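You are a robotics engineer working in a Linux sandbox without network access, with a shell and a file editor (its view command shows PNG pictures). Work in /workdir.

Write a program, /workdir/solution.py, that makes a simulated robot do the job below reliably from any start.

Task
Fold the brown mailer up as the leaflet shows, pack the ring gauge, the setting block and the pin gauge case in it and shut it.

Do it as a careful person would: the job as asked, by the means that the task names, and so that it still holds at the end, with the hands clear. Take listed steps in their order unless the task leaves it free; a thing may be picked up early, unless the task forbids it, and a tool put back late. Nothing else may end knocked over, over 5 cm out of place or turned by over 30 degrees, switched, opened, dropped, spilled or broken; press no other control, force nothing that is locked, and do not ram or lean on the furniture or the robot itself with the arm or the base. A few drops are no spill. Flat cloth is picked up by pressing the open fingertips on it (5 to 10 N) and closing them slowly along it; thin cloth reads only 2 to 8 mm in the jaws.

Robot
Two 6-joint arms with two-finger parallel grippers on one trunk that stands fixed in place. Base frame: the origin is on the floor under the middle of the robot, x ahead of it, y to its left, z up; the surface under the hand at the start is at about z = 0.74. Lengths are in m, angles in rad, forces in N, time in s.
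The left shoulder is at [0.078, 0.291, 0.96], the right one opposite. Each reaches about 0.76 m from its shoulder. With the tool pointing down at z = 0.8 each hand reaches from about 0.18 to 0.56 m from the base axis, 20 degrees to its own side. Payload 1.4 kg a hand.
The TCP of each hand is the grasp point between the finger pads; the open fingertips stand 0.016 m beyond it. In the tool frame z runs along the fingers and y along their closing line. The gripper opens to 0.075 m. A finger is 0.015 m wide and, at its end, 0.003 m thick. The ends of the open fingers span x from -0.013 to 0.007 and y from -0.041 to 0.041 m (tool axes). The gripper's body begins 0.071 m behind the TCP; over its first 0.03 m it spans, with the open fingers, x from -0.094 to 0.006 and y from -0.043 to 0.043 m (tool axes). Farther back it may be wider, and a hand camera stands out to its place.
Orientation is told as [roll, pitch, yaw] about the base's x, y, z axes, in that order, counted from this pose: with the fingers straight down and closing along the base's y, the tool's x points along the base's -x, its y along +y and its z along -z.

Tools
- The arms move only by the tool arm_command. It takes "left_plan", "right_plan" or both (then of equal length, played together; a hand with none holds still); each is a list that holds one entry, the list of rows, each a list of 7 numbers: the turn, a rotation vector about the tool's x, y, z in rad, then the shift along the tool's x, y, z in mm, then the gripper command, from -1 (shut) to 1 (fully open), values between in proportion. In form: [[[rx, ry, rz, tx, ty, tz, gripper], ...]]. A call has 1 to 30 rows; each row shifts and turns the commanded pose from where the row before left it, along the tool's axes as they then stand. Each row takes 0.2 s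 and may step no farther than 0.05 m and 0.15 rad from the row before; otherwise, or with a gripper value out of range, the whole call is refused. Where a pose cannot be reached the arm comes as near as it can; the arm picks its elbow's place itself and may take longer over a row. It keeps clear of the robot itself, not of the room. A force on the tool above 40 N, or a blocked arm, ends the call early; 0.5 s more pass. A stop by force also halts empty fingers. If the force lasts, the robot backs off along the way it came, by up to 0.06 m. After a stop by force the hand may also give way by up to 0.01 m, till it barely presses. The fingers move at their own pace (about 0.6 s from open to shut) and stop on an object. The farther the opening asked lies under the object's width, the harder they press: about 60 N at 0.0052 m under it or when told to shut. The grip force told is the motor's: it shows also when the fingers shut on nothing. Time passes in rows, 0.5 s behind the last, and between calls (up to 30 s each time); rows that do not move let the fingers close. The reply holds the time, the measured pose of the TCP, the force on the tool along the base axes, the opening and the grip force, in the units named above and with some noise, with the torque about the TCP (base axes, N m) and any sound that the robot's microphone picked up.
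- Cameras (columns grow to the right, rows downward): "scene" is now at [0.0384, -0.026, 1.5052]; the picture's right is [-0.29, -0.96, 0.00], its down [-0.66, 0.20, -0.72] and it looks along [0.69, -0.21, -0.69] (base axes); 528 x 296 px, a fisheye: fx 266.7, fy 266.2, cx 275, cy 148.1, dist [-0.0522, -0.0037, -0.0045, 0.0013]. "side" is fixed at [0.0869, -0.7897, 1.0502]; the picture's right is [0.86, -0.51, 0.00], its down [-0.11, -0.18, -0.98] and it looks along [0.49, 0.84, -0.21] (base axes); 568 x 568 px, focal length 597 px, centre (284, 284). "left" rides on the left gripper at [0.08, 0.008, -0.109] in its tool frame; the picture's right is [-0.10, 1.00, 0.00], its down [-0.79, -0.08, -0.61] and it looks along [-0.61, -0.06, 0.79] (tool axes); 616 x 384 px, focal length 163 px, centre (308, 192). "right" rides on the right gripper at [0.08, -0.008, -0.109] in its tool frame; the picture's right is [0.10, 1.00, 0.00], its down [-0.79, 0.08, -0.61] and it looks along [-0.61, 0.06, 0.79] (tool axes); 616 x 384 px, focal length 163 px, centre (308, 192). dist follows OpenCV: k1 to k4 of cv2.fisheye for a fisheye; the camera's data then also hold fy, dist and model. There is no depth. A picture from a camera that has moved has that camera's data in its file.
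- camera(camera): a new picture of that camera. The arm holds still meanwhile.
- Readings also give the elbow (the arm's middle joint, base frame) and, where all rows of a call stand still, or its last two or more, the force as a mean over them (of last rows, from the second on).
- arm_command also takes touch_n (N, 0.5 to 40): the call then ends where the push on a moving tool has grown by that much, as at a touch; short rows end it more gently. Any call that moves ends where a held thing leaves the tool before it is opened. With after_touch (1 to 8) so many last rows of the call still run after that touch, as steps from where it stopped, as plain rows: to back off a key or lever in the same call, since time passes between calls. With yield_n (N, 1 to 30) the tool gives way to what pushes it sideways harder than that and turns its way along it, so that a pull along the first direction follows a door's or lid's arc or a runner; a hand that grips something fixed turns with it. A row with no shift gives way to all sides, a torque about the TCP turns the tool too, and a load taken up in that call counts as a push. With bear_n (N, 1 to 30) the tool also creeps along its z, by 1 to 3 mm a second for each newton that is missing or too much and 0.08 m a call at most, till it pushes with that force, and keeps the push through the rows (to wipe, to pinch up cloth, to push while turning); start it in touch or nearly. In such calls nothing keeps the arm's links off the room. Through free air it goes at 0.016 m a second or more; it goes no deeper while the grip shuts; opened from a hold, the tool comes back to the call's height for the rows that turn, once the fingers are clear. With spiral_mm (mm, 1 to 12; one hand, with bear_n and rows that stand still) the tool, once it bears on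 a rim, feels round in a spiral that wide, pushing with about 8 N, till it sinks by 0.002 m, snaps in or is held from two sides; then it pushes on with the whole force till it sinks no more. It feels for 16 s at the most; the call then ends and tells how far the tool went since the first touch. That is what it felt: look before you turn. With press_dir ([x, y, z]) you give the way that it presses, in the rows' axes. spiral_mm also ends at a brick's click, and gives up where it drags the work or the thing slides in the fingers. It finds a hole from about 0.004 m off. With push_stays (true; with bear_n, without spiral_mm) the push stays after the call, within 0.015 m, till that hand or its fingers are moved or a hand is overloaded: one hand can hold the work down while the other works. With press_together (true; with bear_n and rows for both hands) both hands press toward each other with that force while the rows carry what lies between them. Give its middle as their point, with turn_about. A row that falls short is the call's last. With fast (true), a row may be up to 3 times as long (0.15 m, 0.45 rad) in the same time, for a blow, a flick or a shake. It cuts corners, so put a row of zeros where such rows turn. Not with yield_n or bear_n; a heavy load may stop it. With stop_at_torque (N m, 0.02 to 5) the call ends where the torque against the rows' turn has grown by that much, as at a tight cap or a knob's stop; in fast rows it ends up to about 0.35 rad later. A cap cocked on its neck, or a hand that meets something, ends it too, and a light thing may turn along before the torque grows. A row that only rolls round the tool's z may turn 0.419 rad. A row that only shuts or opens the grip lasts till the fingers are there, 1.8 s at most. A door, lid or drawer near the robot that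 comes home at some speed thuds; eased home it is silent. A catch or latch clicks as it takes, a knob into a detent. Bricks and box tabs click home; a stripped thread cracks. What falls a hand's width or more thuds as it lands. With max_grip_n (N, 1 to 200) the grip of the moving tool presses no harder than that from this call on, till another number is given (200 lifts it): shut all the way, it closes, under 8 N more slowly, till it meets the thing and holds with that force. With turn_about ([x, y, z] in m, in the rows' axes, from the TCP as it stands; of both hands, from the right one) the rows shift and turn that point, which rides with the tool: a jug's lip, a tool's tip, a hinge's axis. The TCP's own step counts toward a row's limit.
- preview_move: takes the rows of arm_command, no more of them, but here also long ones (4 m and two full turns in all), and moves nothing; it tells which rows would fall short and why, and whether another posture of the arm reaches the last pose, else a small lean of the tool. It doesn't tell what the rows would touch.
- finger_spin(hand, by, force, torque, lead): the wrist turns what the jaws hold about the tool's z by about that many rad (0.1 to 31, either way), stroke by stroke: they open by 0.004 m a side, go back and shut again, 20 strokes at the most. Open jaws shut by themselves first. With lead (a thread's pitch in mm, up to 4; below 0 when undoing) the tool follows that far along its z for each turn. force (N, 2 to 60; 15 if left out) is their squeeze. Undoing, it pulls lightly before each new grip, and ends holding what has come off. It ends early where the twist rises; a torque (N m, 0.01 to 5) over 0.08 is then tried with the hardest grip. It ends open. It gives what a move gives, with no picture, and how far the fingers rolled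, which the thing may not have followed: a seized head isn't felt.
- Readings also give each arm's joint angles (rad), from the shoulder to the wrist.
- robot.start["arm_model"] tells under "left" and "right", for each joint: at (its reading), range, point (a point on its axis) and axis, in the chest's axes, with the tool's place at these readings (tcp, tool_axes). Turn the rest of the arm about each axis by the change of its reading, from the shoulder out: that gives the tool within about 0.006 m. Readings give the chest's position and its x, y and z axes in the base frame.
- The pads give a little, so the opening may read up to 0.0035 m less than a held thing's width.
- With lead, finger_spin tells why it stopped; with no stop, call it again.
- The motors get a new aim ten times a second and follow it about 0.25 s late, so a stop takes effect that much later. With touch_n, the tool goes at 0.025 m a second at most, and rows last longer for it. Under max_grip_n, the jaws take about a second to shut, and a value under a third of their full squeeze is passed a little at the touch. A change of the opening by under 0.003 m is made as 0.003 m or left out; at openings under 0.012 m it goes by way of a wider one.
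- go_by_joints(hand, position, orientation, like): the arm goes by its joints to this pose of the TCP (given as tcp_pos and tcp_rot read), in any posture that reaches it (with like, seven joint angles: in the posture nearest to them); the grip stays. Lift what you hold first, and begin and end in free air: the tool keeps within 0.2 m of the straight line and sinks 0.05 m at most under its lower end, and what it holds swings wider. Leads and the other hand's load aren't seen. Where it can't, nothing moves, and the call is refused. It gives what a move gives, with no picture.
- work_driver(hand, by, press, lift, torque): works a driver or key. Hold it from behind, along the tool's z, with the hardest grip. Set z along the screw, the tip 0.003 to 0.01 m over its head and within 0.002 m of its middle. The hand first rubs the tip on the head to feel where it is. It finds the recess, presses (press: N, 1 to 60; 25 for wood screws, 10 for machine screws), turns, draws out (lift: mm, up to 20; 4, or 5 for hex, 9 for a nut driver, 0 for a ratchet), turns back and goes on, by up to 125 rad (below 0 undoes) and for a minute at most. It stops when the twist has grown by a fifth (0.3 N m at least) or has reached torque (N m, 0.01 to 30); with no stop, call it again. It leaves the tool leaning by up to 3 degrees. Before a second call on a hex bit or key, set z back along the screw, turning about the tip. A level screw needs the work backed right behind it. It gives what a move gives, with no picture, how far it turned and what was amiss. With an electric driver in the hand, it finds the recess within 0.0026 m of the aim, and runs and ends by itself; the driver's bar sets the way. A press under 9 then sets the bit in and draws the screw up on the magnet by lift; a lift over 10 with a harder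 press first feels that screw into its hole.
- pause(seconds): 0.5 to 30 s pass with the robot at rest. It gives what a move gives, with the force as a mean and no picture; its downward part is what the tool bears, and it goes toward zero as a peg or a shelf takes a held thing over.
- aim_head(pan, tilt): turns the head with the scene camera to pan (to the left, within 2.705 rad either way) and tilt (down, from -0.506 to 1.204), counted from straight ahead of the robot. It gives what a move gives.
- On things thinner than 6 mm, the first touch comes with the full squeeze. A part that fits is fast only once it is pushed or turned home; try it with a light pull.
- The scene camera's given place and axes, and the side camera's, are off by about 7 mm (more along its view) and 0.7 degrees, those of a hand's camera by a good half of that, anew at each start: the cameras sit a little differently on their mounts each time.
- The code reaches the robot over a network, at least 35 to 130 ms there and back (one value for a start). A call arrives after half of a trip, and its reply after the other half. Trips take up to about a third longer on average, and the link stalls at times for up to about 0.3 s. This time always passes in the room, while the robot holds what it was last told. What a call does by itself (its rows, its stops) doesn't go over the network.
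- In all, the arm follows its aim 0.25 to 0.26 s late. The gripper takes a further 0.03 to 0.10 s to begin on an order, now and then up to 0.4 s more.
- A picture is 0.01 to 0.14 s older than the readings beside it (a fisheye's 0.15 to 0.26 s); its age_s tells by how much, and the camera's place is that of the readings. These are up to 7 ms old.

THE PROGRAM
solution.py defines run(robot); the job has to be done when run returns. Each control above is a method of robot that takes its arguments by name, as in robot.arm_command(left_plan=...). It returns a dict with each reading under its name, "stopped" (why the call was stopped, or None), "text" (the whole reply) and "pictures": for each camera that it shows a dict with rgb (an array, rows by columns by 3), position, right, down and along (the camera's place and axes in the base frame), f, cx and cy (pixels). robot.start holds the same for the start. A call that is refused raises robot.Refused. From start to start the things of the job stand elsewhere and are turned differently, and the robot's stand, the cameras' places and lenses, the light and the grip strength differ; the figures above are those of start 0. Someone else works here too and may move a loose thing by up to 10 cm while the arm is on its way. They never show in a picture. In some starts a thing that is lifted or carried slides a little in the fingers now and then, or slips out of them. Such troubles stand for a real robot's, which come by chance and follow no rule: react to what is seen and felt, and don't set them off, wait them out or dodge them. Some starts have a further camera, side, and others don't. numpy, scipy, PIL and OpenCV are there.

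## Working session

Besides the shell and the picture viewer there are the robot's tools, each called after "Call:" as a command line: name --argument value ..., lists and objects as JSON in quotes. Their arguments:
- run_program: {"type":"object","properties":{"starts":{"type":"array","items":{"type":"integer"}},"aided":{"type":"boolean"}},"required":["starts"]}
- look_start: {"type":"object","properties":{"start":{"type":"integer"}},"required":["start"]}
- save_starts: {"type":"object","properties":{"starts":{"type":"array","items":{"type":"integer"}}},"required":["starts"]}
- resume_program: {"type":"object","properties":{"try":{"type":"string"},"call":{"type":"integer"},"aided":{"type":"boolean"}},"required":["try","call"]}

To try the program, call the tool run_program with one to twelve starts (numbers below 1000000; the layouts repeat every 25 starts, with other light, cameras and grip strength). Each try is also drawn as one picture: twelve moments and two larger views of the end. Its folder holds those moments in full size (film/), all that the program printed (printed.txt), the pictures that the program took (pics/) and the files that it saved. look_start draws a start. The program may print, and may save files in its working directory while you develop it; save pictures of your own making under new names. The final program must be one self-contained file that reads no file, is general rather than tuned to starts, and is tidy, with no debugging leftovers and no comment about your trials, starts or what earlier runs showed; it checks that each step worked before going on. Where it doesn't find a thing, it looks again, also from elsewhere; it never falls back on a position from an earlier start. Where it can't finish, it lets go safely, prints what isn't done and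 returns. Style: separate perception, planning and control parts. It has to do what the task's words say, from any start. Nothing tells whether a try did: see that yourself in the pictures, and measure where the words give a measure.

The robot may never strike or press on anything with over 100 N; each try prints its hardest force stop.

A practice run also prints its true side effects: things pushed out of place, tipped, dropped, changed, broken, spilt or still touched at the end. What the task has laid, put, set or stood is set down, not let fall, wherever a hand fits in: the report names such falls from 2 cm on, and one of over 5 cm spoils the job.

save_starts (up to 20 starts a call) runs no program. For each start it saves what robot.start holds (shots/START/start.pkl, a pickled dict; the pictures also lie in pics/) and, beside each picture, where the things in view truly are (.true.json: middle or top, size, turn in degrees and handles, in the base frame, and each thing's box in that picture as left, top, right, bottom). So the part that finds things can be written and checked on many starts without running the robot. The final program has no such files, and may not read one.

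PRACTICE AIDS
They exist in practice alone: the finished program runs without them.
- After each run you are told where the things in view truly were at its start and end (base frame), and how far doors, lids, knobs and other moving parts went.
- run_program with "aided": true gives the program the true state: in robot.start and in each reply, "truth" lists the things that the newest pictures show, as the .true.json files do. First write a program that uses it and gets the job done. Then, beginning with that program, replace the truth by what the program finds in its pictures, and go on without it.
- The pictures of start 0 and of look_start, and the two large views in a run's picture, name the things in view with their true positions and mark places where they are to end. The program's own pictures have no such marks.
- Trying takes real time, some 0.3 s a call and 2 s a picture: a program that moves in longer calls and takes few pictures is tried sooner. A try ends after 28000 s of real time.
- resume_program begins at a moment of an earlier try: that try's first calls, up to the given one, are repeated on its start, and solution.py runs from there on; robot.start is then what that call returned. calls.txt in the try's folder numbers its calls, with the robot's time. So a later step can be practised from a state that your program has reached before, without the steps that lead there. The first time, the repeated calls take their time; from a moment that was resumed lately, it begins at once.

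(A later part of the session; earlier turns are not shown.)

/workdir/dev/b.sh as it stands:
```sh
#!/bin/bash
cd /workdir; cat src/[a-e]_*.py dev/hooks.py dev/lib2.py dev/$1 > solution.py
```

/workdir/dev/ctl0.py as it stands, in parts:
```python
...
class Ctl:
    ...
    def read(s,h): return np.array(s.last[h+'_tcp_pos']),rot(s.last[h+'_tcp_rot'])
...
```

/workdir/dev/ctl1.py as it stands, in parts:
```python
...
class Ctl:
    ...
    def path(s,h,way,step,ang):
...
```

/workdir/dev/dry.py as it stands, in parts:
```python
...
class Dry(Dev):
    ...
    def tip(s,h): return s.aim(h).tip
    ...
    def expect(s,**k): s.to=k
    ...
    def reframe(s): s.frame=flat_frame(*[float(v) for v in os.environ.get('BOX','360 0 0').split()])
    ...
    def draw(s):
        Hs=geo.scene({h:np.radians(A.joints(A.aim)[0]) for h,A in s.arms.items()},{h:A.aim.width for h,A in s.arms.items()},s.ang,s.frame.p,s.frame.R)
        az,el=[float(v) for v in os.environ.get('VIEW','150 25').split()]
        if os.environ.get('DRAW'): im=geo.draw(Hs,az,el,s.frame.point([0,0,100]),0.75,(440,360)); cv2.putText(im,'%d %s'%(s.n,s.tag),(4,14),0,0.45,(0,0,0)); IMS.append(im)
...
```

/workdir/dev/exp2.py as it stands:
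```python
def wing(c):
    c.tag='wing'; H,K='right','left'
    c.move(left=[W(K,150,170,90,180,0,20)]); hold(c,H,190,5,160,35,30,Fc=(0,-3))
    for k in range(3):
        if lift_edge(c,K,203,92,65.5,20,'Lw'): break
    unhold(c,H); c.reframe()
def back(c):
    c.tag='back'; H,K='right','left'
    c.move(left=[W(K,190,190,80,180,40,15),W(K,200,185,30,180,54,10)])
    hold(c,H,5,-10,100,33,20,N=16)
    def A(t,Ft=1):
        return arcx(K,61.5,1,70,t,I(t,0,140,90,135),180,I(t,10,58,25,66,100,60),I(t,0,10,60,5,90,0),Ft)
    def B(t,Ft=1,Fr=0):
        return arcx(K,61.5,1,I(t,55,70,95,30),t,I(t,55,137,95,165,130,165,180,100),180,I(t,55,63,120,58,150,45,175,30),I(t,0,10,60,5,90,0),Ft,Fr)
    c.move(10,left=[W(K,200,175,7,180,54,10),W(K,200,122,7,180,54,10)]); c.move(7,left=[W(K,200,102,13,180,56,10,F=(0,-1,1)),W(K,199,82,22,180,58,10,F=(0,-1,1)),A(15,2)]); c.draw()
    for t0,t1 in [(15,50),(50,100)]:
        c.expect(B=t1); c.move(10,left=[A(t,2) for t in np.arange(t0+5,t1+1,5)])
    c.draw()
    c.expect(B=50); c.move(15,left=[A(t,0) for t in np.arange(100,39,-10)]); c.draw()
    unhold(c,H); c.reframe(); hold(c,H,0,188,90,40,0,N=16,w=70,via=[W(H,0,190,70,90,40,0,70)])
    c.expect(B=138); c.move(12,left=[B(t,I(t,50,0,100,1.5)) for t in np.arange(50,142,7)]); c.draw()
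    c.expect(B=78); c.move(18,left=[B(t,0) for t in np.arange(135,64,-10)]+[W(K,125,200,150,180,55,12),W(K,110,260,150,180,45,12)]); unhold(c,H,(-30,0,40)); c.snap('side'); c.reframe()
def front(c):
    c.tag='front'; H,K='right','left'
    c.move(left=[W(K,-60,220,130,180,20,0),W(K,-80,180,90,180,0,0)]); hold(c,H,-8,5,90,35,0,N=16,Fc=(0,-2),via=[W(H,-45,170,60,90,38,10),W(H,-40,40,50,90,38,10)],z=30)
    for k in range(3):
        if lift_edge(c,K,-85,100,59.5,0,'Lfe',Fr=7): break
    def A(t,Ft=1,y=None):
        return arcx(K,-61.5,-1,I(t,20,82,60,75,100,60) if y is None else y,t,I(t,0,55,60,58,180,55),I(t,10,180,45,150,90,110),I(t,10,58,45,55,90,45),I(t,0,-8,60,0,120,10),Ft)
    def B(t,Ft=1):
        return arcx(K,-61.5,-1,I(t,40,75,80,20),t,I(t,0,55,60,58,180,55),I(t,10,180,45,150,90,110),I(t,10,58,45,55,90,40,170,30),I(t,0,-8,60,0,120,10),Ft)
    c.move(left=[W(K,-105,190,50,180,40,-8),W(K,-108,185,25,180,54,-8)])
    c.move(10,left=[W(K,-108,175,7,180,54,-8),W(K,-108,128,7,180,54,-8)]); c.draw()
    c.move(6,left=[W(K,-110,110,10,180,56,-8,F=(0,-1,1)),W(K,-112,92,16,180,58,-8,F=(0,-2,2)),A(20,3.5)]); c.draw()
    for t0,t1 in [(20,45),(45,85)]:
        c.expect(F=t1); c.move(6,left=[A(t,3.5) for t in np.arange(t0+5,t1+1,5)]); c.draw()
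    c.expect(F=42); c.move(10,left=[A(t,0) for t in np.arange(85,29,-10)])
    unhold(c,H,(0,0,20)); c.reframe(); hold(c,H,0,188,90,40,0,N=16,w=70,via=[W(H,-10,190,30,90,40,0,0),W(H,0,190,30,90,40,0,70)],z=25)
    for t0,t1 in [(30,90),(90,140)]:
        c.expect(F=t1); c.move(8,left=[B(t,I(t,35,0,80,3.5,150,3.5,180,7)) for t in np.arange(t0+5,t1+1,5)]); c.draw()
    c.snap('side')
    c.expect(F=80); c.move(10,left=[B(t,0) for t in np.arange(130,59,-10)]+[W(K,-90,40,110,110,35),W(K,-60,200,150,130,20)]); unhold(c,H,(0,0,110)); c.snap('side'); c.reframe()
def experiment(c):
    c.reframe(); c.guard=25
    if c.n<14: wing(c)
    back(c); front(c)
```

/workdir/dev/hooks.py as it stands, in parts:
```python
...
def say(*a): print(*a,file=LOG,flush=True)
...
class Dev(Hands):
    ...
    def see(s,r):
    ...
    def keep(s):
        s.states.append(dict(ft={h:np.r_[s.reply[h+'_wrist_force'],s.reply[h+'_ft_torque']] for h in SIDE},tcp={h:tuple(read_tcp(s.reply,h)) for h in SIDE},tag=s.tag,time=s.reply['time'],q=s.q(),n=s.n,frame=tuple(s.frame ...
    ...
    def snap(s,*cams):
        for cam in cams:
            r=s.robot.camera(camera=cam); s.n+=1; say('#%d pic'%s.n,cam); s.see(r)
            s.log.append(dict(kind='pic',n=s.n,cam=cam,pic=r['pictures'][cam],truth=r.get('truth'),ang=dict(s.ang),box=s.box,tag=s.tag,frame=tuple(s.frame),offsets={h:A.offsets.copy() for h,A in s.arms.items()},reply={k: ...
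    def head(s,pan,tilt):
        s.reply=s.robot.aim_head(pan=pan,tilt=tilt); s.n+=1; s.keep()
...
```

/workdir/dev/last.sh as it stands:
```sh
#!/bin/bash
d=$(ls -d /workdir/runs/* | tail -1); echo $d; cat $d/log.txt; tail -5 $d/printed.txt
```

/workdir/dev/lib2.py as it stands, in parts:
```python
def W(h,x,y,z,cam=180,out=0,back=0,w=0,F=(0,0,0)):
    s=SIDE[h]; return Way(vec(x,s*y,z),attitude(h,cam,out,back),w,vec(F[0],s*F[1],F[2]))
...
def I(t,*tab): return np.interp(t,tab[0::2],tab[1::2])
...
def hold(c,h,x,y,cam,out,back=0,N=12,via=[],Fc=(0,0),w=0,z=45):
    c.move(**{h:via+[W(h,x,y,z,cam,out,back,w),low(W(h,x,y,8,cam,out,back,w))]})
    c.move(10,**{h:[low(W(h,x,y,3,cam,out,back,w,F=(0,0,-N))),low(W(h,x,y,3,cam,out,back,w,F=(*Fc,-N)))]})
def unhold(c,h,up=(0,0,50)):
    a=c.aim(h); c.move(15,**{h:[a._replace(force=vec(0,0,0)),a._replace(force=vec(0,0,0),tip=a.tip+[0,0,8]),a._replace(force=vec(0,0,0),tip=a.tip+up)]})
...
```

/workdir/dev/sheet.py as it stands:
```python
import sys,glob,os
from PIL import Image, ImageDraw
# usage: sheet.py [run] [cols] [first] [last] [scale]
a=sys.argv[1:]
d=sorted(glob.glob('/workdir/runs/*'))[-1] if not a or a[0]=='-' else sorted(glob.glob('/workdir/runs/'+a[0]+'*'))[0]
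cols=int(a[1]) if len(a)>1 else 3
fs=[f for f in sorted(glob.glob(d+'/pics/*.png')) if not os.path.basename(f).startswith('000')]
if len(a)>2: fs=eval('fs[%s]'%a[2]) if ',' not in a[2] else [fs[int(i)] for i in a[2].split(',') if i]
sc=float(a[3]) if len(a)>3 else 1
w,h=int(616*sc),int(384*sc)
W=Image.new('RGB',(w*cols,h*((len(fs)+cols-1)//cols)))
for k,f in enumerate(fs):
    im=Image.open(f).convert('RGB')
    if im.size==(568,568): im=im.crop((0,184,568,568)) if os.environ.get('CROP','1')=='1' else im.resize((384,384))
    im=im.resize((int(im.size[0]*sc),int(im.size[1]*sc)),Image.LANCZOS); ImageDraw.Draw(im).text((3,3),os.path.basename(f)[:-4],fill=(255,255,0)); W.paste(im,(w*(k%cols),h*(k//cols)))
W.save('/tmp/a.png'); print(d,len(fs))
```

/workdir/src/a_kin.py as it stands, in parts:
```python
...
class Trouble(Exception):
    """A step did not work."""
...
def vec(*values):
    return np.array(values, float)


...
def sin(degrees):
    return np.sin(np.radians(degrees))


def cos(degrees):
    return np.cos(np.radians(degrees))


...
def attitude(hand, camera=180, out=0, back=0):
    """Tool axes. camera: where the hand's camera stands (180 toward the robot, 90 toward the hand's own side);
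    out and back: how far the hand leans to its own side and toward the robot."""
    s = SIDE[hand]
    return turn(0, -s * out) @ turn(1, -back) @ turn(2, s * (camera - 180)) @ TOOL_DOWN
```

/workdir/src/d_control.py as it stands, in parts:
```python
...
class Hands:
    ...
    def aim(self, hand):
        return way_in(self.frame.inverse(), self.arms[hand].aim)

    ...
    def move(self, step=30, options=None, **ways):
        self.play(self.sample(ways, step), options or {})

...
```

```bash
cd /workdir/dev; python3 - <<'E'
s=open('exp2.py').read()
i=s.index('def front')
s=s[:i]+'''def front(c):
    c.tag='front'; H,K='right','left'; L=73; y=35; out=15
    def P(th,r=L,Fz=0,Fr=0,Ft=0,dz=0,w=70,y=y,ln=None):
        ln=I(th,0,7,60,30,100,25,136,15) if ln is None else ln; e=vec(-cos(th),0,sin(th)); n=vec(sin(th),0,cos(th)); R=attitude(K,90,out,ln)
        a=R[:,1]*np.sign(R[0,1]); p=vec(-61.5,y,dz+7*sin(out))+r*e+a*w/2
        return W(K,*p,90,out,ln,w,n*Ft-e*Fr-vec(0,0,Fz))
    c.move(left=[W(K,-100,150,100,90,15,7,70)]); hold(c,H,5,0,90,35,0,N=16,Fc=(-3,0))
    gap,Fz,Fr,Ft=8,6,10,3.5
    for k in range(3):
        c.move(left=[P(0,L+gap,dz=60),P(0,L+gap,dz=8)])
        c.move(5,left=[P(0,L+gap),P(0,L+gap,Fz*0.7)]+[P(0,L+gap*(1-k),Fz*(0.7+0.3*k),Fr*k) for k in np.linspace(0,1,9)[1:]]+[P(0,L,Fz,Fr)]*2); c.draw()
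        c.expect(F=30); c.move(8,left=[P(0,L,Fz/2,Fr),P(0,L,0,Fr)]+[P(t,L,0,Fr,I(t,0,0,14,Ft)) for t in np.arange(5,31,5)]); c.draw()
        if (c.tip(K)-c.aim(K).tip)[0]<22: break
        say('   SLIP'); a=c.aim(K); c.move(left=[a._replace(tip=a.tip+[0,0,30],force=vec(0,0,0))])
    else: raise Trouble('slips')
    def Q(t,Ft=3.5,Fr=0): return P(t,I(t,40,73,70,55),0,Fr,Ft,w=I(t,40,70,70,50),y=I(t,60,35,80,50))
    for t0,t1 in [(30,55),(55,80)]:
        c.expect(F=t1); c.move(6,left=[Q(t,3.5,I(t,30,Fr,55,3,70,0)) for t in np.arange(t0+5,t1+1,5)]); c.draw()
    c.expect(F=40); c.move(10,left=[P(t,60,w=50,y=50) for t in (70,60,50,40)]+[P(40,85,w=50,y=50)])
    unhold(c,H,(0,0,20)); c.reframe(); hold(c,H,0,188,90,40,0,N=16,w=70,via=[W(H,0,190,30,90,40,0,0),W(H,0,190,30,90,40,0,70)],z=25)
    def S(t,Ft=0): return P(t,I(t,40,60,70,52),0,0,Ft,w=55,y=I(t,40,50,90,0))
    c.move(10,left=[P(25,85,w=50,y=50),P(25,66,w=50,y=50)]); c.draw()
    for dwell,n in ((0,1),(20,1),(0,3)):
        for i in range(n):
            c.expect(F=137); c.move(10,left=[S(t,I(t,35,0,80,3,137,4)) for t in np.arange(39,138,7)]); c.draw()
            if dwell: c.robot.pause(seconds=dwell)
            c.expect(F=70); c.move(15,left=[S(t) for t in np.arange(130,39,-10)])
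    c.move(left=[P(45,110,w=55),W(K,-100,150,130,90,15,7,70)]); unhold(c,H,(0,0,60)); c.reframe()
def experiment(c):
    c.reframe(); c.guard=25
    front(c); wing(c); back(c)
'''
open('exp2.py','w').write(s)
E
./b.sh exp2.py; BOX="368 0 0" DRAW=1 python3 dry.py
```

```text
4 front [6]: hands-cmd 2@5(-72 38 -44)(-94 43 -88)
5 front [14]: hands 13@11(-92 58 -55)(-29 43 -82); hands-cmd 1@5(-75 44 -46)(-94 26 -87)
6 front [8]: hands 13@0(-92 58 -55)(-29 43 -82); hands-cmd 1@1(-92 53 -55)arm
8 front [7]: hands 1@6(-44 38 -31)(-94 43 -74)
9 front [11]: hands 5@0(-41 36 -27)(-94 43 -71)Traceback (most recent call last):
  File "/workdir/dev/dry.py", line 49, in <module>
    run(Fake)
    ~~~^^^^^^
  File "<string>", line 306, in run
  File "<string>", line 400, in experiment
  File "<string>", line 395, in front
AttributeError: type object 'Fake' has no attribute 'pause'
```

View /tmp/a.png

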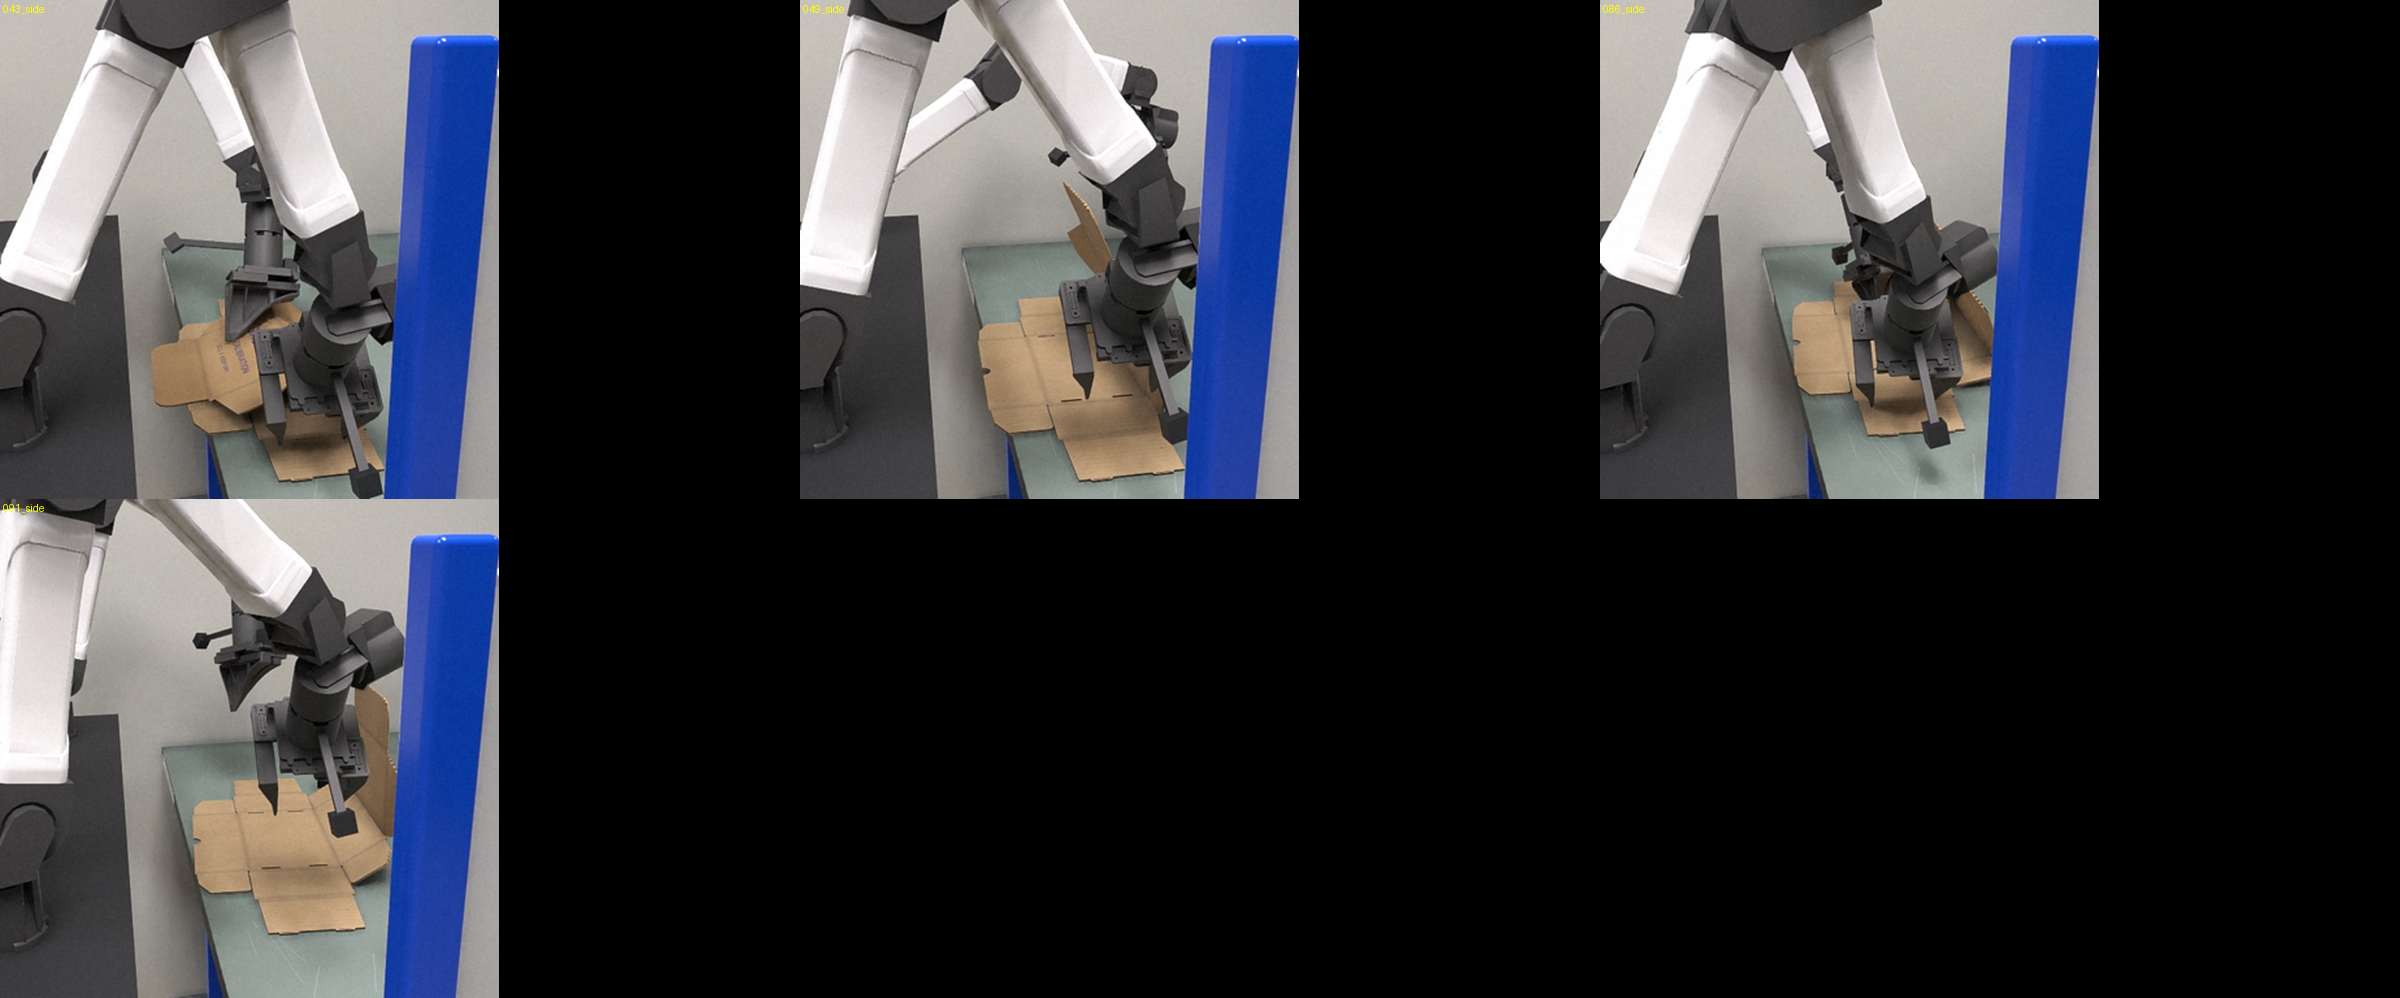

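```bash
cd /workdir/dev; python3 - <<'E'
s=open('exp2.py').read()
s=s.replace("dz=0,w=70,y=y,ln=None","dz=0,w=30,y=y,ln=None").replace("w=I(t,40,70,70,50),y=I(t,60,35,80,50)","w=I(t,40,30,70,40),y=I(t,60,35,80,50)")
s=s.replace("W(K,-100,150,100,90,15,7,70)]); hold(c,H,5,0,90,35,0,N=16,Fc=(-3,0))","W(K,-100,150,100,90,15,7,30)]); hold(c,H,5,0,125,40,-10,N=16,Fc=(-3,0))").replace("w=50,y=50","w=40,y=50")
s=s.replace("c.robot.pause(seconds=dwell)","c.wait(dwell)")
open('exp2.py','w').write(s)
s=open('hooks.py').read()
s=s.replace("    def head(s","    def wait(s,t): s.reply=s.robot.pause(seconds=t); s.n+=1; s.see(s.reply); s.keep()\n    def head(s")
open('hooks.py','w').write(s)
s=open('dry.py').read()
s=s.replace("    def head(s","    def wait(s,t): pass\n    def head(s")
open('dry.py','w').write(s)
E
./b.sh exp2.py; BOX="368 0 0" python3 dry.py
```

```text
36 back [13]: Rfe r 5@12(97 20 -115)
37 back [7]: Rfe r 3@5(97 20 -115)
38 back [9]: Lw l -1@8(-6 0 -12)
39 back [10]: Lw l -1@1(5 8 -12)
40 back [14]: Lid l 0@13(-13 -7 -12); Lw l -1@11(-17 0 -51); Rfe r 3@0(97 20 -115)
41 back [20]: Lid l -1@6(-6 -8 -12); Lw l -1@16(7 -2 -18); Rfe r 3@0(97 20 -115); Lid r 5@19(-94 -43 -71)
42 back [13]: Lid l -1@1(-2 -8 -12); Lw l -1@5(7 -8 -33); Rfe r 3@0(97 20 -115)
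43 back [10]: Rfe r 3@0(97 20 -115)
46 back [28]: Lid l -1@10(7 -14 -36); T l -1@10(7 -13 -40); Lw l -1@3(7 -7 -25); Rw r 4@24(-92 35 -55)
47 back [27]: Rw r 4@2(-92 43 -55)
```

```bash
cd /workdir/dev; sed -i 's/hold(c,H,5,-10,100,33,20,N=16)/hold(c,H,-2,-10,90,30,8,N=16,via=[W(H,10,60,110,90,30,8)])/; s/\[(15,50),(50,100)\]/[(15,50),(50,95)]/; s/np.arange(100,39,-10)/np.arange(85,34,-10)/' exp2.py; ./b.sh exp2.py; BOX="368 0 0" python3 dry.py
```

```text
38 back [9]: Lw l -1@8(-6 0 -12)
39 back [10]: Lw l -1@1(5 8 -12)
40 back [14]: Lid l 0@13(-13 -7 -12); Lw l -1@11(-17 0 -51)
41 back [18]: Lid l -1@6(-6 -8 -12); Lw l -1@16(7 -2 -18)
42 back [12]: Lid l -0@0(6 -8 -15); Lw l -1@0(7 -4 -14)
46 back [29]: Lid l -1@28(5 8 -12); T l 3@10(7 -18 -42); Lw l -1@2(7 -21 -49); Rw r 4@25(-92 35 -55)
47 back [27]: Rw r 4@2(-92 43 -55)
```

Call:
resume_program --try "020_start2" --call 5 --aided true

```text
start 2: the program ran to its end; ended at 45 s after 18 calls; force stops 0; side effects: mailer is still touched; picture: runs/032_start2/film.png
truly, at the start (base frame, m): brown mailer middle [0.389, 0.031, 0.741], turned -88.0 degrees; ring gauge middle [0.727, 0.368, 0.748], turned -105.0 degrees; brown mailer inside top [0.393, 0.031, 0.743], turned -88.0 degrees; setting block middle [0.535, 0.274, 0.748], turned 149.0 degrees; pin gauge case middle [0.511, -0.377, 0.748], turned -105.0 degrees; brown mailer right front ear middle [0.297, -0.1, 0.741], turned to -0.0 degrees (shut 90.0, open 0.0); brown mailer front wall middle [0.292, 0.027, 0.741], turned to 0.0 degrees (shut 90.0, open 0.0); brown mailer right outer wall middle [0.394, -0.109, 0.741], turned to -0.0 degrees (shut 90.0, open 0.0); brown mailer right wall top middle [0.396, -0.149,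 0.741], turned to 0.0 degrees (shut 90.0, open 0.0); brown mailer right inner wall middle [0.397, -0.188, 0.741], turned to 0.0 degrees (shut 90.0, open 0.0); brown mailer right back ear middle [0.491, -0.093, 0.741], turned to 0.0 degrees (shut 90.0, open 0.0); brown mailer left front ear middle [0.288, 0.155, 0.741], turned to -0.0 degrees (shut 90.0, open 0.0); brown mailer back wall middle [0.488, 0.034, 0.741], turned to -0.0 degrees (shut 90.0, open 0.0); brown mailer left inner wall middle [0.382, 0.25, 0.741], turned to 0.0 degrees (shut 90.0, open 0.0); brown mailer left outer wall middle [0.385, 0.171, 0.741], turned to 0.0 degrees (shut 90.0, open 0.0); brown mailer left wall top middle [0.383, 0.211, 0.741], turned to 0.0 degrees (shut 90.0, open 0.0)
truly, at the end (base frame, m): brown mailer middle [0.369, 0.004, 0.741], turned -90.0 degrees; ring gauge middle [0.727, 0.368, 0.748], turned -105.0 degrees; brown mailer inside top [0.373, 0.004, 0.743], turned -90.0 degrees; setting block middle [0.535, 0.274, 0.748], turned 149.0 degrees; pin gauge case middle [0.511, -0.377, 0.748], turned -105.0 degrees; brown mailer front wall middle [0.271, 0.005, 0.741], turned to 0.0 degrees (shut 90.0, open 0.0); brown mailer back wall middle [0.467, 0.004, 0.741], turned to 0.0 degrees (shut 90.0, open 0.0); brown mailer left front ear middle [0.273, 0.132, 0.742], turned to 0.1 degrees (shut 90.0, open 0.0); brown mailer right outer wall middle [0.368, -0.136, 0.742], turned to 0.3 degrees (shut 90.0, open 0.0); brown mailer right back ear middle [0.465, -0.124, 0.742], turned to 0.0 degrees (shut 90.0, open 0.0); brown mailer right front ear middle [0.272, -0.123, 0.742], turned to 0.1 degrees (shut 90.0, open 0.0); brown mailer left outer wall middle [0.37,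 0.144, 0.742], turned to 0.1 degrees (shut 90.0, open 0.0); brown mailer right wall top middle [0.368, -0.176, 0.742], turned to 0.1 degrees (shut 90.0, open 0.0); brown mailer left back ear middle [0.466, 0.131, 0.742], turned to 0.0 degrees (shut 90.0, open 0.0); brown mailer lid middle [0.564, 0.003, 0.741], turned to -0.0 degrees (shut 90.0, open 0.0); brown mailer left wall top middle [0.37, 0.184, 0.742], turned to 0.1 degrees (shut 90.0, open 0.0)
truly, parts that move: brown mailer right front ear turns from 90 (shut) to 0 (open) degrees: -0 at the start, -0 to 0.1 on the way, 0.1 at the end; brown mailer front wall turns from 90 (shut) to 0 (open) degrees: 0 at the start, 0 to 0 on the way, 0 at the end; brown mailer right outer wall turns from 90 (shut) to 0 (open) degrees: -0 at the start, -0 to 0.3 on the way, 0.3 at the end; brown mailer right wall top turns from 90 (shut) to 0 (open) degrees: 0 at the start, 0 to 0.1 on the way, 0.1 at the end; brown mailer right inner wall turns from 90 (shut) to 0 (open) degrees: 0 at the start, 0 to 0 on the way, -0 at the end; brown mailer right back ear turns from 90 (shut) to 0 (open) degrees: 0 at the start, 0 to 0 on the way, 0 at the end; brown mailer left front ear turns from 90 (shut) to 0 (open) degrees: -0 at the start, -0 to 0.1 on the way, 0.1 at the end; brown mailer back wall turns from 90 (shut) to 0 (open) degrees: -0 at the start, -0 to -0 on the way, 0 at the end
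```

```bash
cd /workdir/dev; ./last.sh
```

```text
/workdir/runs/032_start2
        box (368 4 0) z0 t0 
restored /workdir/runs/020_start2/states.pkl 5
#6 14s front | l (-100 150 100) err(1 1 1) F(1 -1 0) w30.4
#7 17s front | r (5 0 13) err(-3 -1 -1) F(1 0 0) w0.0
#8 19s front | r (5 0 8) err(-6 -5 -4) F(3 -3 19) w0.0
#9 21s front | l (-128 35 12) err(0 2 -1) F(0 -1 2) w30.4
#10 25s front | l (-120 35 4) err(4 4 1) F(-12 2 9) w30.9
        box (369 4 0) z0 t0 
#11 27s front | l (-110 36 43) err(45 -7 22) F(1 0 0) w30.4
   SLIP
#12 28s front | l (-110 36 73) err(4 1 3) F(1 0 -2) w30.4
#13 30s front | l (-128 35 12) err(-2 3 -3) F(-1 0 2) w30.4
#14 33s front | l (-120 35 4) err(3 4 1) F(-12 2 9) w30.4
#15 35s front | l (-110 36 43) err(43 -5 20) F(3 -3 -1) w30.4
   SLIP
#16 37s front | l (-110 36 73) err(3 0 2) F(1 -1 -2) w30.4
#17 38s front | l (-128 35 12) err(-2 3 -2) F(0 0 2) w30.4
#18 41s front | l (-120 35 4) err(4 5 1) F(-12 5 10) w30.9
#19 44s front | l (-110 36 43) err(43 -5 20) F(1 1 -1) w30.4
   SLIP
#20 45s front | l (-110 36 73) err(3 1 2) F(1 1 -2) w30.4
TROUBLE slips
#21 pic left
#22 pic right
#23 pic side
```

```bash
cd /workdir/dev; cat > exp3.py <<'E'
def experiment(c):
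    c.reframe(); c.guard=25
    c.tag='front'; H,K='right','left'; L=73; y=35
    def trial(out,lean,Fr,Ft,Fz=6,gap=8,w=30,pic=False):
        say('--- out',out,'lean',lean,'Fr',Fr,'Ft',Ft)
        def P(th,r=L,Fz=0,Fr=0,Ft=0,dz=0):
            ln=lean+0.38*th; e=vec(-cos(th),0,sin(th)); n=vec(sin(th),0,cos(th)); R=attitude(K,90,out,ln)
            a=R[:,1]*np.sign(R[0,1]); p=vec(-61.5,y,dz+7*sin(out))+r*e+a*w/2
            return W(K,*p,90,out,ln,w,n*Ft-e*Fr-vec(0,0,Fz))
        c.quiet=True; c.move(left=[P(0,L+gap,dz=40),P(0,L+gap,dz=8)]); c.quiet=False
        c.move(5,left=[P(0,L+gap),P(0,L+gap,Fz*0.7)]+[P(0,L+gap*(1-k),Fz*(0.7+0.3*k),Fr*k) for k in np.linspace(0,1,9)[1:]]+[P(0,L,Fz,Fr)]*2)
        if pic: c.snap('left','right')
        c.move(8,left=[P(0,L,Fz/2,Fr),P(0,L,0,Fr)])
        for t in (2,4,7,10,15):
            c.move(8,left=[P(t,L,0,Fr,I(t,0,0,14,Ft))])
            if (c.tip(K)-c.aim(K).tip)[0]>22: break
        a=c.aim(K); c.quiet=True; c.move(left=[a._replace(tip=a.tip+[0,0,30],force=vec(0,0,0))]); c.quiet=False
    trial(15,7,10,3.5,pic=True); trial(0,7,10,3.5); trial(5,15,8,3.5)
E
./b.sh exp3.py
```

```text
(no output)
```

Call:
resume_program --try "032_start2" --call 8 --aided true

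```text
start 2: the program ran to its end; ended at 51 s after 26 calls; force stops 0; side effects: mailer is still touched; picture: runs/033_start2/film.png
truly, at the start (base frame, m): brown mailer middle [0.389, 0.031, 0.741], turned -88.0 degrees; ring gauge middle [0.727, 0.368, 0.748], turned -105.0 degrees; brown mailer inside top [0.393, 0.031, 0.743], turned -88.0 degrees; setting block middle [0.535, 0.274, 0.748], turned 149.0 degrees; pin gauge case middle [0.511, -0.377, 0.748], turned -105.0 degrees; brown mailer right front ear middle [0.297, -0.1, 0.741], turned to -0.0 degrees (shut 90.0, open 0.0); brown mailer front wall middle [0.292, 0.027, 0.741], turned to 0.0 degrees (shut 90.0, open 0.0); brown mailer right outer wall middle [0.394, -0.109, 0.741], turned to -0.0 degrees (shut 90.0, open 0.0); brown mailer right wall top middle [0.396, -0.149, 0.741], turned to 0.0 degrees (shut 90.0, open 0.0); brown mailer right inner wall middle [0.397, -0.188, 0.741], turned to 0.0 degrees (shut 90.0, open 0.0); brown mailer right back ear middle [0.491, -0.093, 0.741], turned to 0.0 degrees (shut 90.0, open 0.0); brown mailer left front ear middle [0.288, 0.155, 0.741], turned to -0.0 degrees (shut 90.0, open 0.0); brown mailer back wall middle [0.488, 0.034, 0.741], turned to -0.0 degrees (shut 90.0, open 0.0); brown mailer left inner wall middle [0.382, 0.25, 0.741], turned to 0.0 degrees (shut 90.0, open 0.0); brown mailer left outer wall middle [0.385, 0.171, 0.741], turned to 0.0 degrees (shut 90.0, open 0.0); brown mailer left wall top middle [0.383, 0.211, 0.741], turned to 0.0 degrees (shut 90.0, open 0.0)
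truly, at the end (base frame, m): brown mailer middle [0.37, 0.005, 0.741], turned -91.0 degrees; ring gauge middle [0.727, 0.368, 0.748], turned -105.0 degrees; brown mailer inside top [0.374, 0.004, 0.743], turned -91.0 degrees; setting block middle [0.535, 0.274, 0.748], turned 149.0 degrees; pin gauge case middle [0.511, -0.377, 0.748], turned -105.0 degrees; brown mailer front wall middle [0.272, 0.006, 0.744], turned to 3.5 degrees (shut 90.0, open 0.0); brown mailer back wall middle [0.468, 0.003, 0.742], turned to 0.0 degrees (shut 90.0, open 0.0); brown mailer left front ear middle [0.275, 0.133, 0.744], turned to 0.1 degrees (shut 90.0, open 0.0); brown mailer right outer wall middle [0.368, -0.135, 0.742], turned to 0.1 degrees (shut 90.0, open 0.0); brown mailer right back ear middle [0.465, -0.124, 0.742], turned to 0.0 degrees (shut 90.0, open 0.0); brown mailer right front ear middle [0.272, -0.122, 0.744], turned to 0.1 degrees (shut 90.0, open 0.0); brown mailer left outer wall middle [0.371, 0.145, 0.742], turned to 0.0 degrees (shut 90.0, open 0.0); brown mailer right wall top middle [0.368, -0.175, 0.742], turned to 0.1 degrees (shut 90.0, open 0.0); brown mailer left back ear middle [0.468, 0.131, 0.742], turned to 0.0 degrees (shut 90.0, open 0.0); brown mailer lid middle [0.564, 0.002, 0.742], turned to -0.0 degrees (shut 90.0, open 0.0); brown mailer left wall top middle [0.372, 0.184, 0.742], turned to 0.1 degrees (shut 90.0, open 0.0)
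truly, parts that move: brown mailer right front ear turns from 90 (shut) to 0 (open) degrees: -0 at the start, -0 to 0.1 on the way, 0.1 at the end; brown mailer front wall turns from 90 (shut) to 0 (open) degrees: 0 at the start, 0 to 17.7 on the way, 3.5 at the end; brown mailer right outer wall turns from 90 (shut) to 0 (open) degrees: -0 at the start, -0 to 0.1 on the way, 0.1 at the end; brown mailer right wall top turns from 90 (shut) to 0 (open) degrees: 0 at the start, 0 to 0.1 on the way, 0.1 at the end; brown mailer right inner wall turns from 90 (shut) to 0 (open) degrees: 0 at the start, 0 to 0 on the way, -0 at the end; brown mailer right back ear turns from 90 (shut) to 0 (open) degrees: 0 at the start, 0 to 0 on the way, 0 at the end; brown mailer left front ear turns from 90 (shut) to 0 (open) degrees: -0 at the start, -0 to 0.1 on the way, 0.1 at the end; brown mailer back wall turns from 90 (shut) to 0 (open) degrees: -0 at the start, -0 to -0 on the way, 0 at the end
```

```bash
cd /workdir/dev; ./last.sh; python3 sheet.py - 2 : 1.5
```

```text
/workdir/runs/033_start2
        box (368 4 0) z0 t0 
restored /workdir/runs/032_start2/states.pkl 8
--- out 15 lean 7 Fr 10 Ft 3.5
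#10 25s front | l (-120 35 4) err(3 5 1) F(-11 2 9) w30.9
#11 pic left
#12 pic right
#13 26s front | l (-120 35 4) err(4 4 2) F(-11 2 2) w31.1
#14 27s front | l (-120 36 6) err(4 4 1) F(-6 -2 -1) w31.3
#15 27s front | l (-119 36 9) err(40 -13 18) F(0 -1 -2) w30.4
        box (369 4 0) z0 t0 
--- out 0 lean 7 Fr 10 Ft 3.5
#18 34s front | l (-120 35 2) err(3 3 1) F(-13 2 8) w31.1
#19 35s front | l (-120 35 2) err(3 3 2) F(-12 3 2) w31.3
#20 36s front | l (-120 35 5) err(3 2 0) F(-6 0 -2) w31.3
#21 36s front | l (-119 35 7) err(3 3 0) F(-6 -3 -2) w31.3
        box (369 4 0) z0 t0 F=3
#22 37s front | l (-119 35 11) err(3 3 0) F(-6 -2 -2) w31.3
        box (369 4 0) z0 t0 F=6
#23 38s front | l (-119 35 15) err(3 3 0) F(-6 -2 -2) w31.3
        box (369 4 0) z0 t0 F=8
#24 39s front | l (-117 35 22) err(4 4 -1) F(-6 -2 -4) w31.3
        box (370 4 -1) z0 t0 F=12
--- out 5 lean 15 Fr 8 Ft 3.5
#27 45s front | l (-120 35 4) err(4 5 -3) F(-9 3 4) w30.8
        box (370 4 -1) z0 t0 
#28 46s front | l (-120 35 4) err(5 5 -2) F(-9 2 1) w30.9
#29 46s front | l (-120 35 7) err(5 5 -1) F(-5 -2 -4) w31.1
        box (370 4 -1) z0 t0 F=3
#30 47s front | l (-120 35 10) err(5 5 3) F(-4 -2 -2) w31.1
        box (370 5 -1) z0 t0 F=8
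#31 48s front | l (-120 35 14) err(5 5 3) F(-4 -3 -3) w30.9
        box (370 5 -1) z0 t0 F=11
#32 49s front | l (-119 35 18) err(5 5 2) F(-5 1 -2) w31.1
        box (370 5 -1) z0 t0 F=13
#33 50s front | l (-118 35 25) err(6 5 2) F(-4 -3 -3) w31.1
        box (370 5 -1) z0 t0 F=18
/workdir/runs/033_start2 2
```

View /tmp/a.png

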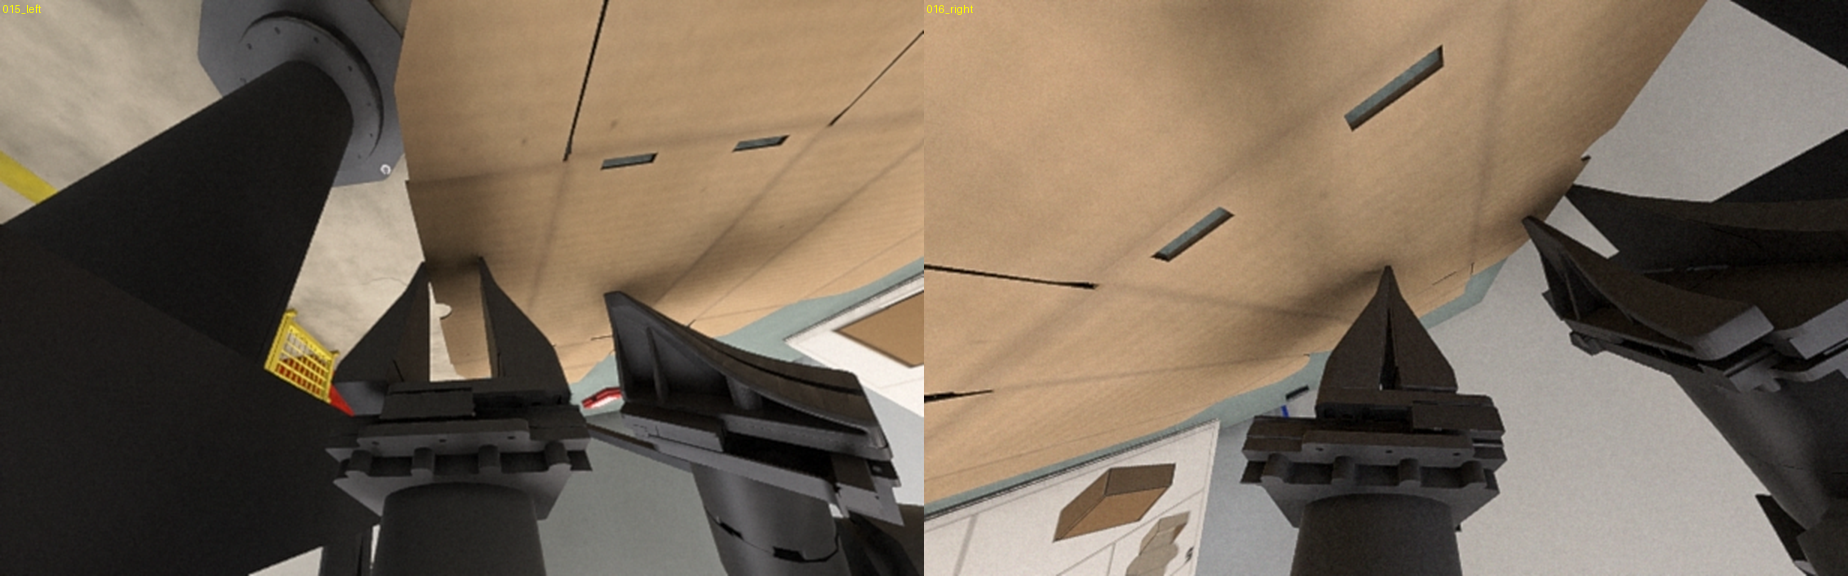

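```bash
cd /workdir/dev; sed -i 's/L=73; y=35; out=15/L=73; y=35; out=5/; s/dz=0,w=30,y=y,ln=None/dz=0,w=40,y=y,ln=None/; s/I(th,0,7,60,30,100,25,136,15)/I(th,0,14,60,32,100,25,136,15)/; s/w=I(t,40,30,70,40)/w=40/; s/gap,Fz,Fr,Ft=8,6,10,3.5/gap,Fz,Fr,Ft=8,6,9,3.5/' exp2.py; sed -i 's/^    c.move(left=\[W(K,-100,150,100,90,15,7,30)\]); hold/    if c.n<8: c.move(left=[W(K,-100,150,100,90,15,7,30)]); hold/' exp2.py; ./b.sh exp2.py; BOX="368 0 0" python3 dry.py | head -8; python3 - <<'E'
import sys; sys.path.insert(0,'/workdir/dev')
print(open('/workdir/dev/layouts.py').read()[:1500])
E
```

```text
5 front [14]: beam-cmd l 10@3arm
13 front [5]: beam-cmd l 8@2(6 -43 -88); beam l 10@2(6 -43 -88)
24 front [7]: beam l 10@1(6 -43 -86)
38 back [9]: Lw l -1@8(-6 0 -12)
39 back [10]: Lw l -1@1(5 8 -12)
40 back [14]: Lid l 0@13(-13 -7 -12); Lw l -1@11(-17 0 -51)
41 back [18]: Lid l -1@6(-6 -8 -12); Lw l -1@16(7 -2 -18)
42 back [12]: Lid l -0@0(6 -8 -15); Lw l -1@0(7 -4 -14)
import json,glob,numpy as np,pickle
from flatfit import *
def layout(k):
    T={}
    for f in glob.glob(f'/workdir/shots/{k}/pics/*.true.json'):
        for t in json.load(open(f))['things']: T[t['name']]=t
    o,yaw=truepose(list(T.values()))
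    return o,yaw,T
if __name__=='__main__':
  ims=[]
  for k in range(25):
    o,yaw,T=layout(k); R=np.array([[np.cos(yaw),-np.sin(yaw)],[np.sin(yaw),np.cos(yaw)]])
    s='%2d (%.3f %.3f) %4.0f '%(k,*o,np.degrees(yaw))
    for n in ['ring gauge','setting block','pin gauge case']:
        if n in T: s+=' %s %s'%(n[:4],(R.T@(np.array(T[n]['centre'][:2])-o)*1000).round().astype(int))
    print(s,[n for n in T if not n.startswith('brown') and n not in['ring gauge','setting block','pin gauge case']])
    c=load(f'/workdir/shots/{k}/pics/000_scene')
    im=rectify(c,(0,0),0,(0.1,0.95),(-0.65,0.65),0.0035,0.741).copy()
    P=outline(HALF)@R.T+o
    cv2.polylines(im,[np.c_[(0.65-P[:,1])/0.0035,(0.95-P[:,0])/0.0035].astype(np.int32)],True,(255,0,0))
    for n in ['ring gauge','setting block','pin gauge case']:
        if n in T: p=T[n]['centre']; cv2.circle(im,(int((0.65-p[1])/0.0035),int((0.95-p[0])/0.0035)),8,(255,255,0))
    cv2.putText(im,str(k),(5,20),0,0.7,(0,255,0),2)
    ims.append(im)
  W=np.vstack([np.hstack(ims[i:i+5]) for i in range(0,25,5)]); Image.fromarray(W).save('/tmp/a.png')
Traceback (most recent call last):
  File "/workdir/dev/dry.py", line 50, in <module>
    run(Fake)
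    ~~~^^^^^^
  File "<string>", line 307, in run
  File "<string>", line 401, in experiment
  File "<string>", line 369, in back
  File "<string>", line 227, in move
  File "/workdir/dev/dry.py", line 43, in play
    if bad: say('%d %s [%d]:'%(s.n,s.tag,len(path)),'; '.join(bad))
            ~~~^^^^^^^^^^^^^^^^^^^^^^^^^^^^^^^^^^^^^^^^^^^^^^^^^^^^
  File "<string>", line 243, in say
BrokenPipeError: [Errno 32] Broken pipe
Exception ignored on flushing sys.stdout:
BrokenPipeError: [Errno 32] Broken pipe
```

Call:
resume_program --try "032_start2" --call 8 --aided true

```text
start 2: the program ran to its end; ended at 55 s after 16 calls; force stops 0; side effects: mailer front is still touched; mailer right inner is still touched; picture: runs/034_start2/film.png
truly, at the start (base frame, m): brown mailer middle [0.389, 0.031, 0.741], turned -88.0 degrees; ring gauge middle [0.727, 0.368, 0.748], turned -105.0 degrees; brown mailer inside top [0.393, 0.031, 0.743], turned -88.0 degrees; setting block middle [0.535, 0.274, 0.748], turned 149.0 degrees; pin gauge case middle [0.511, -0.377, 0.748], turned -105.0 degrees; brown mailer right front ear middle [0.297, -0.1, 0.741], turned to -0.0 degrees (shut 90.0, open 0.0); brown mailer front wall middle [0.292, 0.027, 0.741], turned to 0.0 degrees (shut 90.0, open 0.0); brown mailer right outer wall middle [0.394, -0.109, 0.741], turned to -0.0 degrees (shut 90.0, open 0.0); brown mailer right wall top middle [0.396, -0.149, 0.741], turned to 0.0 degrees (shut 90.0, open 0.0); brown mailer right inner wall middle [0.397, -0.188, 0.741], turned to 0.0 degrees (shut 90.0, open 0.0); brown mailer right back ear middle [0.491, -0.093, 0.741], turned to 0.0 degrees (shut 90.0, open 0.0); brown mailer left front ear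 middle [0.288, 0.155, 0.741], turned to -0.0 degrees (shut 90.0, open 0.0); brown mailer back wall middle [0.488, 0.034, 0.741], turned to -0.0 degrees (shut 90.0, open 0.0); brown mailer left inner wall middle [0.382, 0.25, 0.741], turned to 0.0 degrees (shut 90.0, open 0.0); brown mailer left outer wall middle [0.385, 0.171, 0.741], turned to 0.0 degrees (shut 90.0, open 0.0); brown mailer left wall top middle [0.383, 0.211, 0.741], turned to 0.0 degrees (shut 90.0, open 0.0)
truly, at the end (base frame, m): brown mailer middle [0.396, 0.002, 0.742], turned -96.0 degrees; ring gauge middle [0.727, 0.368, 0.748], turned -105.0 degrees; brown mailer inside top [0.4, 0.002, 0.743], turned -96.0 degrees; setting block middle [0.535, 0.274, 0.748], turned 149.0 degrees; brown mailer front wall middle [0.329, 0.01, 0.777], turned to 80.7 degrees (shut 90.0, open 0.0); brown mailer right inner wall middle [0.371, -0.216, 0.741], turned to 0.7 degrees (shut 90.0, open 0.0); brown mailer right wall top middle [0.375, -0.177, 0.741], turned to -0.6 degrees (shut 90.0, open 0.0); brown mailer right outer wall middle [0.38, -0.137, 0.742], turned to -0.0 degrees (shut 90.0, open 0.0); brown mailer right front ear middle [0.314, -0.117, 0.776], turned to -0.3 degrees (shut 90.0, open 0.0); brown mailer left front ear middle [0.343, 0.136, 0.776], turned to 0.0 degrees (shut 90.0, open 0.0); brown mailer right back ear middle [0.477, -0.136, 0.742], turned to 1.2 degrees (shut 90.0, open 0.0); brown mailer left outer wall middle [0.412, 0.141, 0.742], turned to 0.0 degrees (shut 90.0, open 0.0); brown mailer back wall middle [0.493, -0.009, 0.742], turned to -0.0 degrees (shut 90.0, open 0.0); brown mailer left wall top middle [0.416, 0.181, 0.742], turned to 0.1 degrees (shut 90.0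, open 0.0); brown mailer left back ear middle [0.506, 0.118, 0.742], turned to 0.0 degrees (shut 90.0, open 0.0); brown mailer right lid wing middle [0.576, -0.139, 0.742], turned to 1.3 degrees (shut 90.0, open 0.0)
truly, parts that move: brown mailer right front ear turns from 90 (shut) to 0 (open) degrees: -0 at the start, -0.3 to -0 on the way, -0.3 at the end; brown mailer front wall turns from 90 (shut) to 0 (open) degrees: 0 at the start, 0 to 80.7 on the way, 80.7 at the end; brown mailer right outer wall turns from 90 (shut) to 0 (open) degrees: -0 at the start, -0.4 to -0 on the way, -0 at the end; brown mailer right wall top turns from 90 (shut) to 0 (open) degrees: 0 at the start, -0.6 to 0.1 on the way, -0.6 at the end; brown mailer right inner wall turns from 90 (shut) to 0 (open) degrees: 0 at the start, 0 to 0.8 on the way, 0.7 at the end; brown mailer right back ear turns from 90 (shut) to 0 (open) degrees: 0 at the start, 0 to 1.3 on the way, 1.2 at the end; brown mailer left front ear turns from 90 (shut) to 0 (open) degrees: -0 at the start, -0 to -0 on the way, 0 at the end; brown mailer back wall turns from 90 (shut) to 0 (open) degrees: -0 at the start, -0.1 to -0 on the way, -0 at the end
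```

```bash
cd /workdir/dev; ./last.sh
```

```text
/workdir/runs/034_start2
        box (368 4 0) z0 t0 
restored /workdir/runs/032_start2/states.pkl 8
#9 21s front | l (-123 35 13) err(-2 2 -3) F(0 0 2) w40.1
#10 25s front | l (-115 35 5) err(3 6 -5) F(-8 1 4) w40.6
#11 27s front | l (-106 36 45) err(4 6 -1) F(-5 -4 -3) w40.8
        box (368 4 0) z0 t0 F=32
#12 30s front | l (-81 36 63) err(-7 6 -5) F(-4 -4 -1) w40.6
        box (368 4 0) z0 t0 F=48
#13 32s front | l (-53 51 64) err(-7 -7 -2) F(-5 -2 -3) w40.6
        box (369 4 0) z0 t0 F=70
#14 35s front | l (-109 51 64) err(0 -2 2) F(1 -3 -1) w40.1
        box (368 4 0) z0 t0 F=32
#15 37s front | r (5 0 28) err(-5 0 -1) F(3 1 -3) w0.0
#16 40s front | r (0 -188 12) err(-4 1 -1) F(0 0 2) w70.0
#17 42s front | r (0 -188 7) err(-9 -2 -4) F(-2 -3 20) w69.9
        box (368 4 0) z1 t0 F=32
#18 44s front | l (-103 51 36) err(0 0 -1) F(-3 2 2) w40.1
#19 48s front | l (3 1 43) err(-20 18 -11) F(-6 5 1) w55.4
        box (389 3 -5) z1 t0 F=80 Rbe=1
#20 51s front | l (-83 51 51) err(-1 2 -1) F(0 -3 -1) w55.1
        box (389 3 -5) z1 t0 F=39 Rbe=1 Ri=1 Rw=1
#21 54s front | l (3 1 43) err(-14 9 -9) F(-7 4 3) w55.4
        box (396 2 -6) z1 t0 F=81 Rbe=1 Ri=1 Rw=1
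TROUBLE box moved
#22 pic left
#23 pic right
#24 pic side
```

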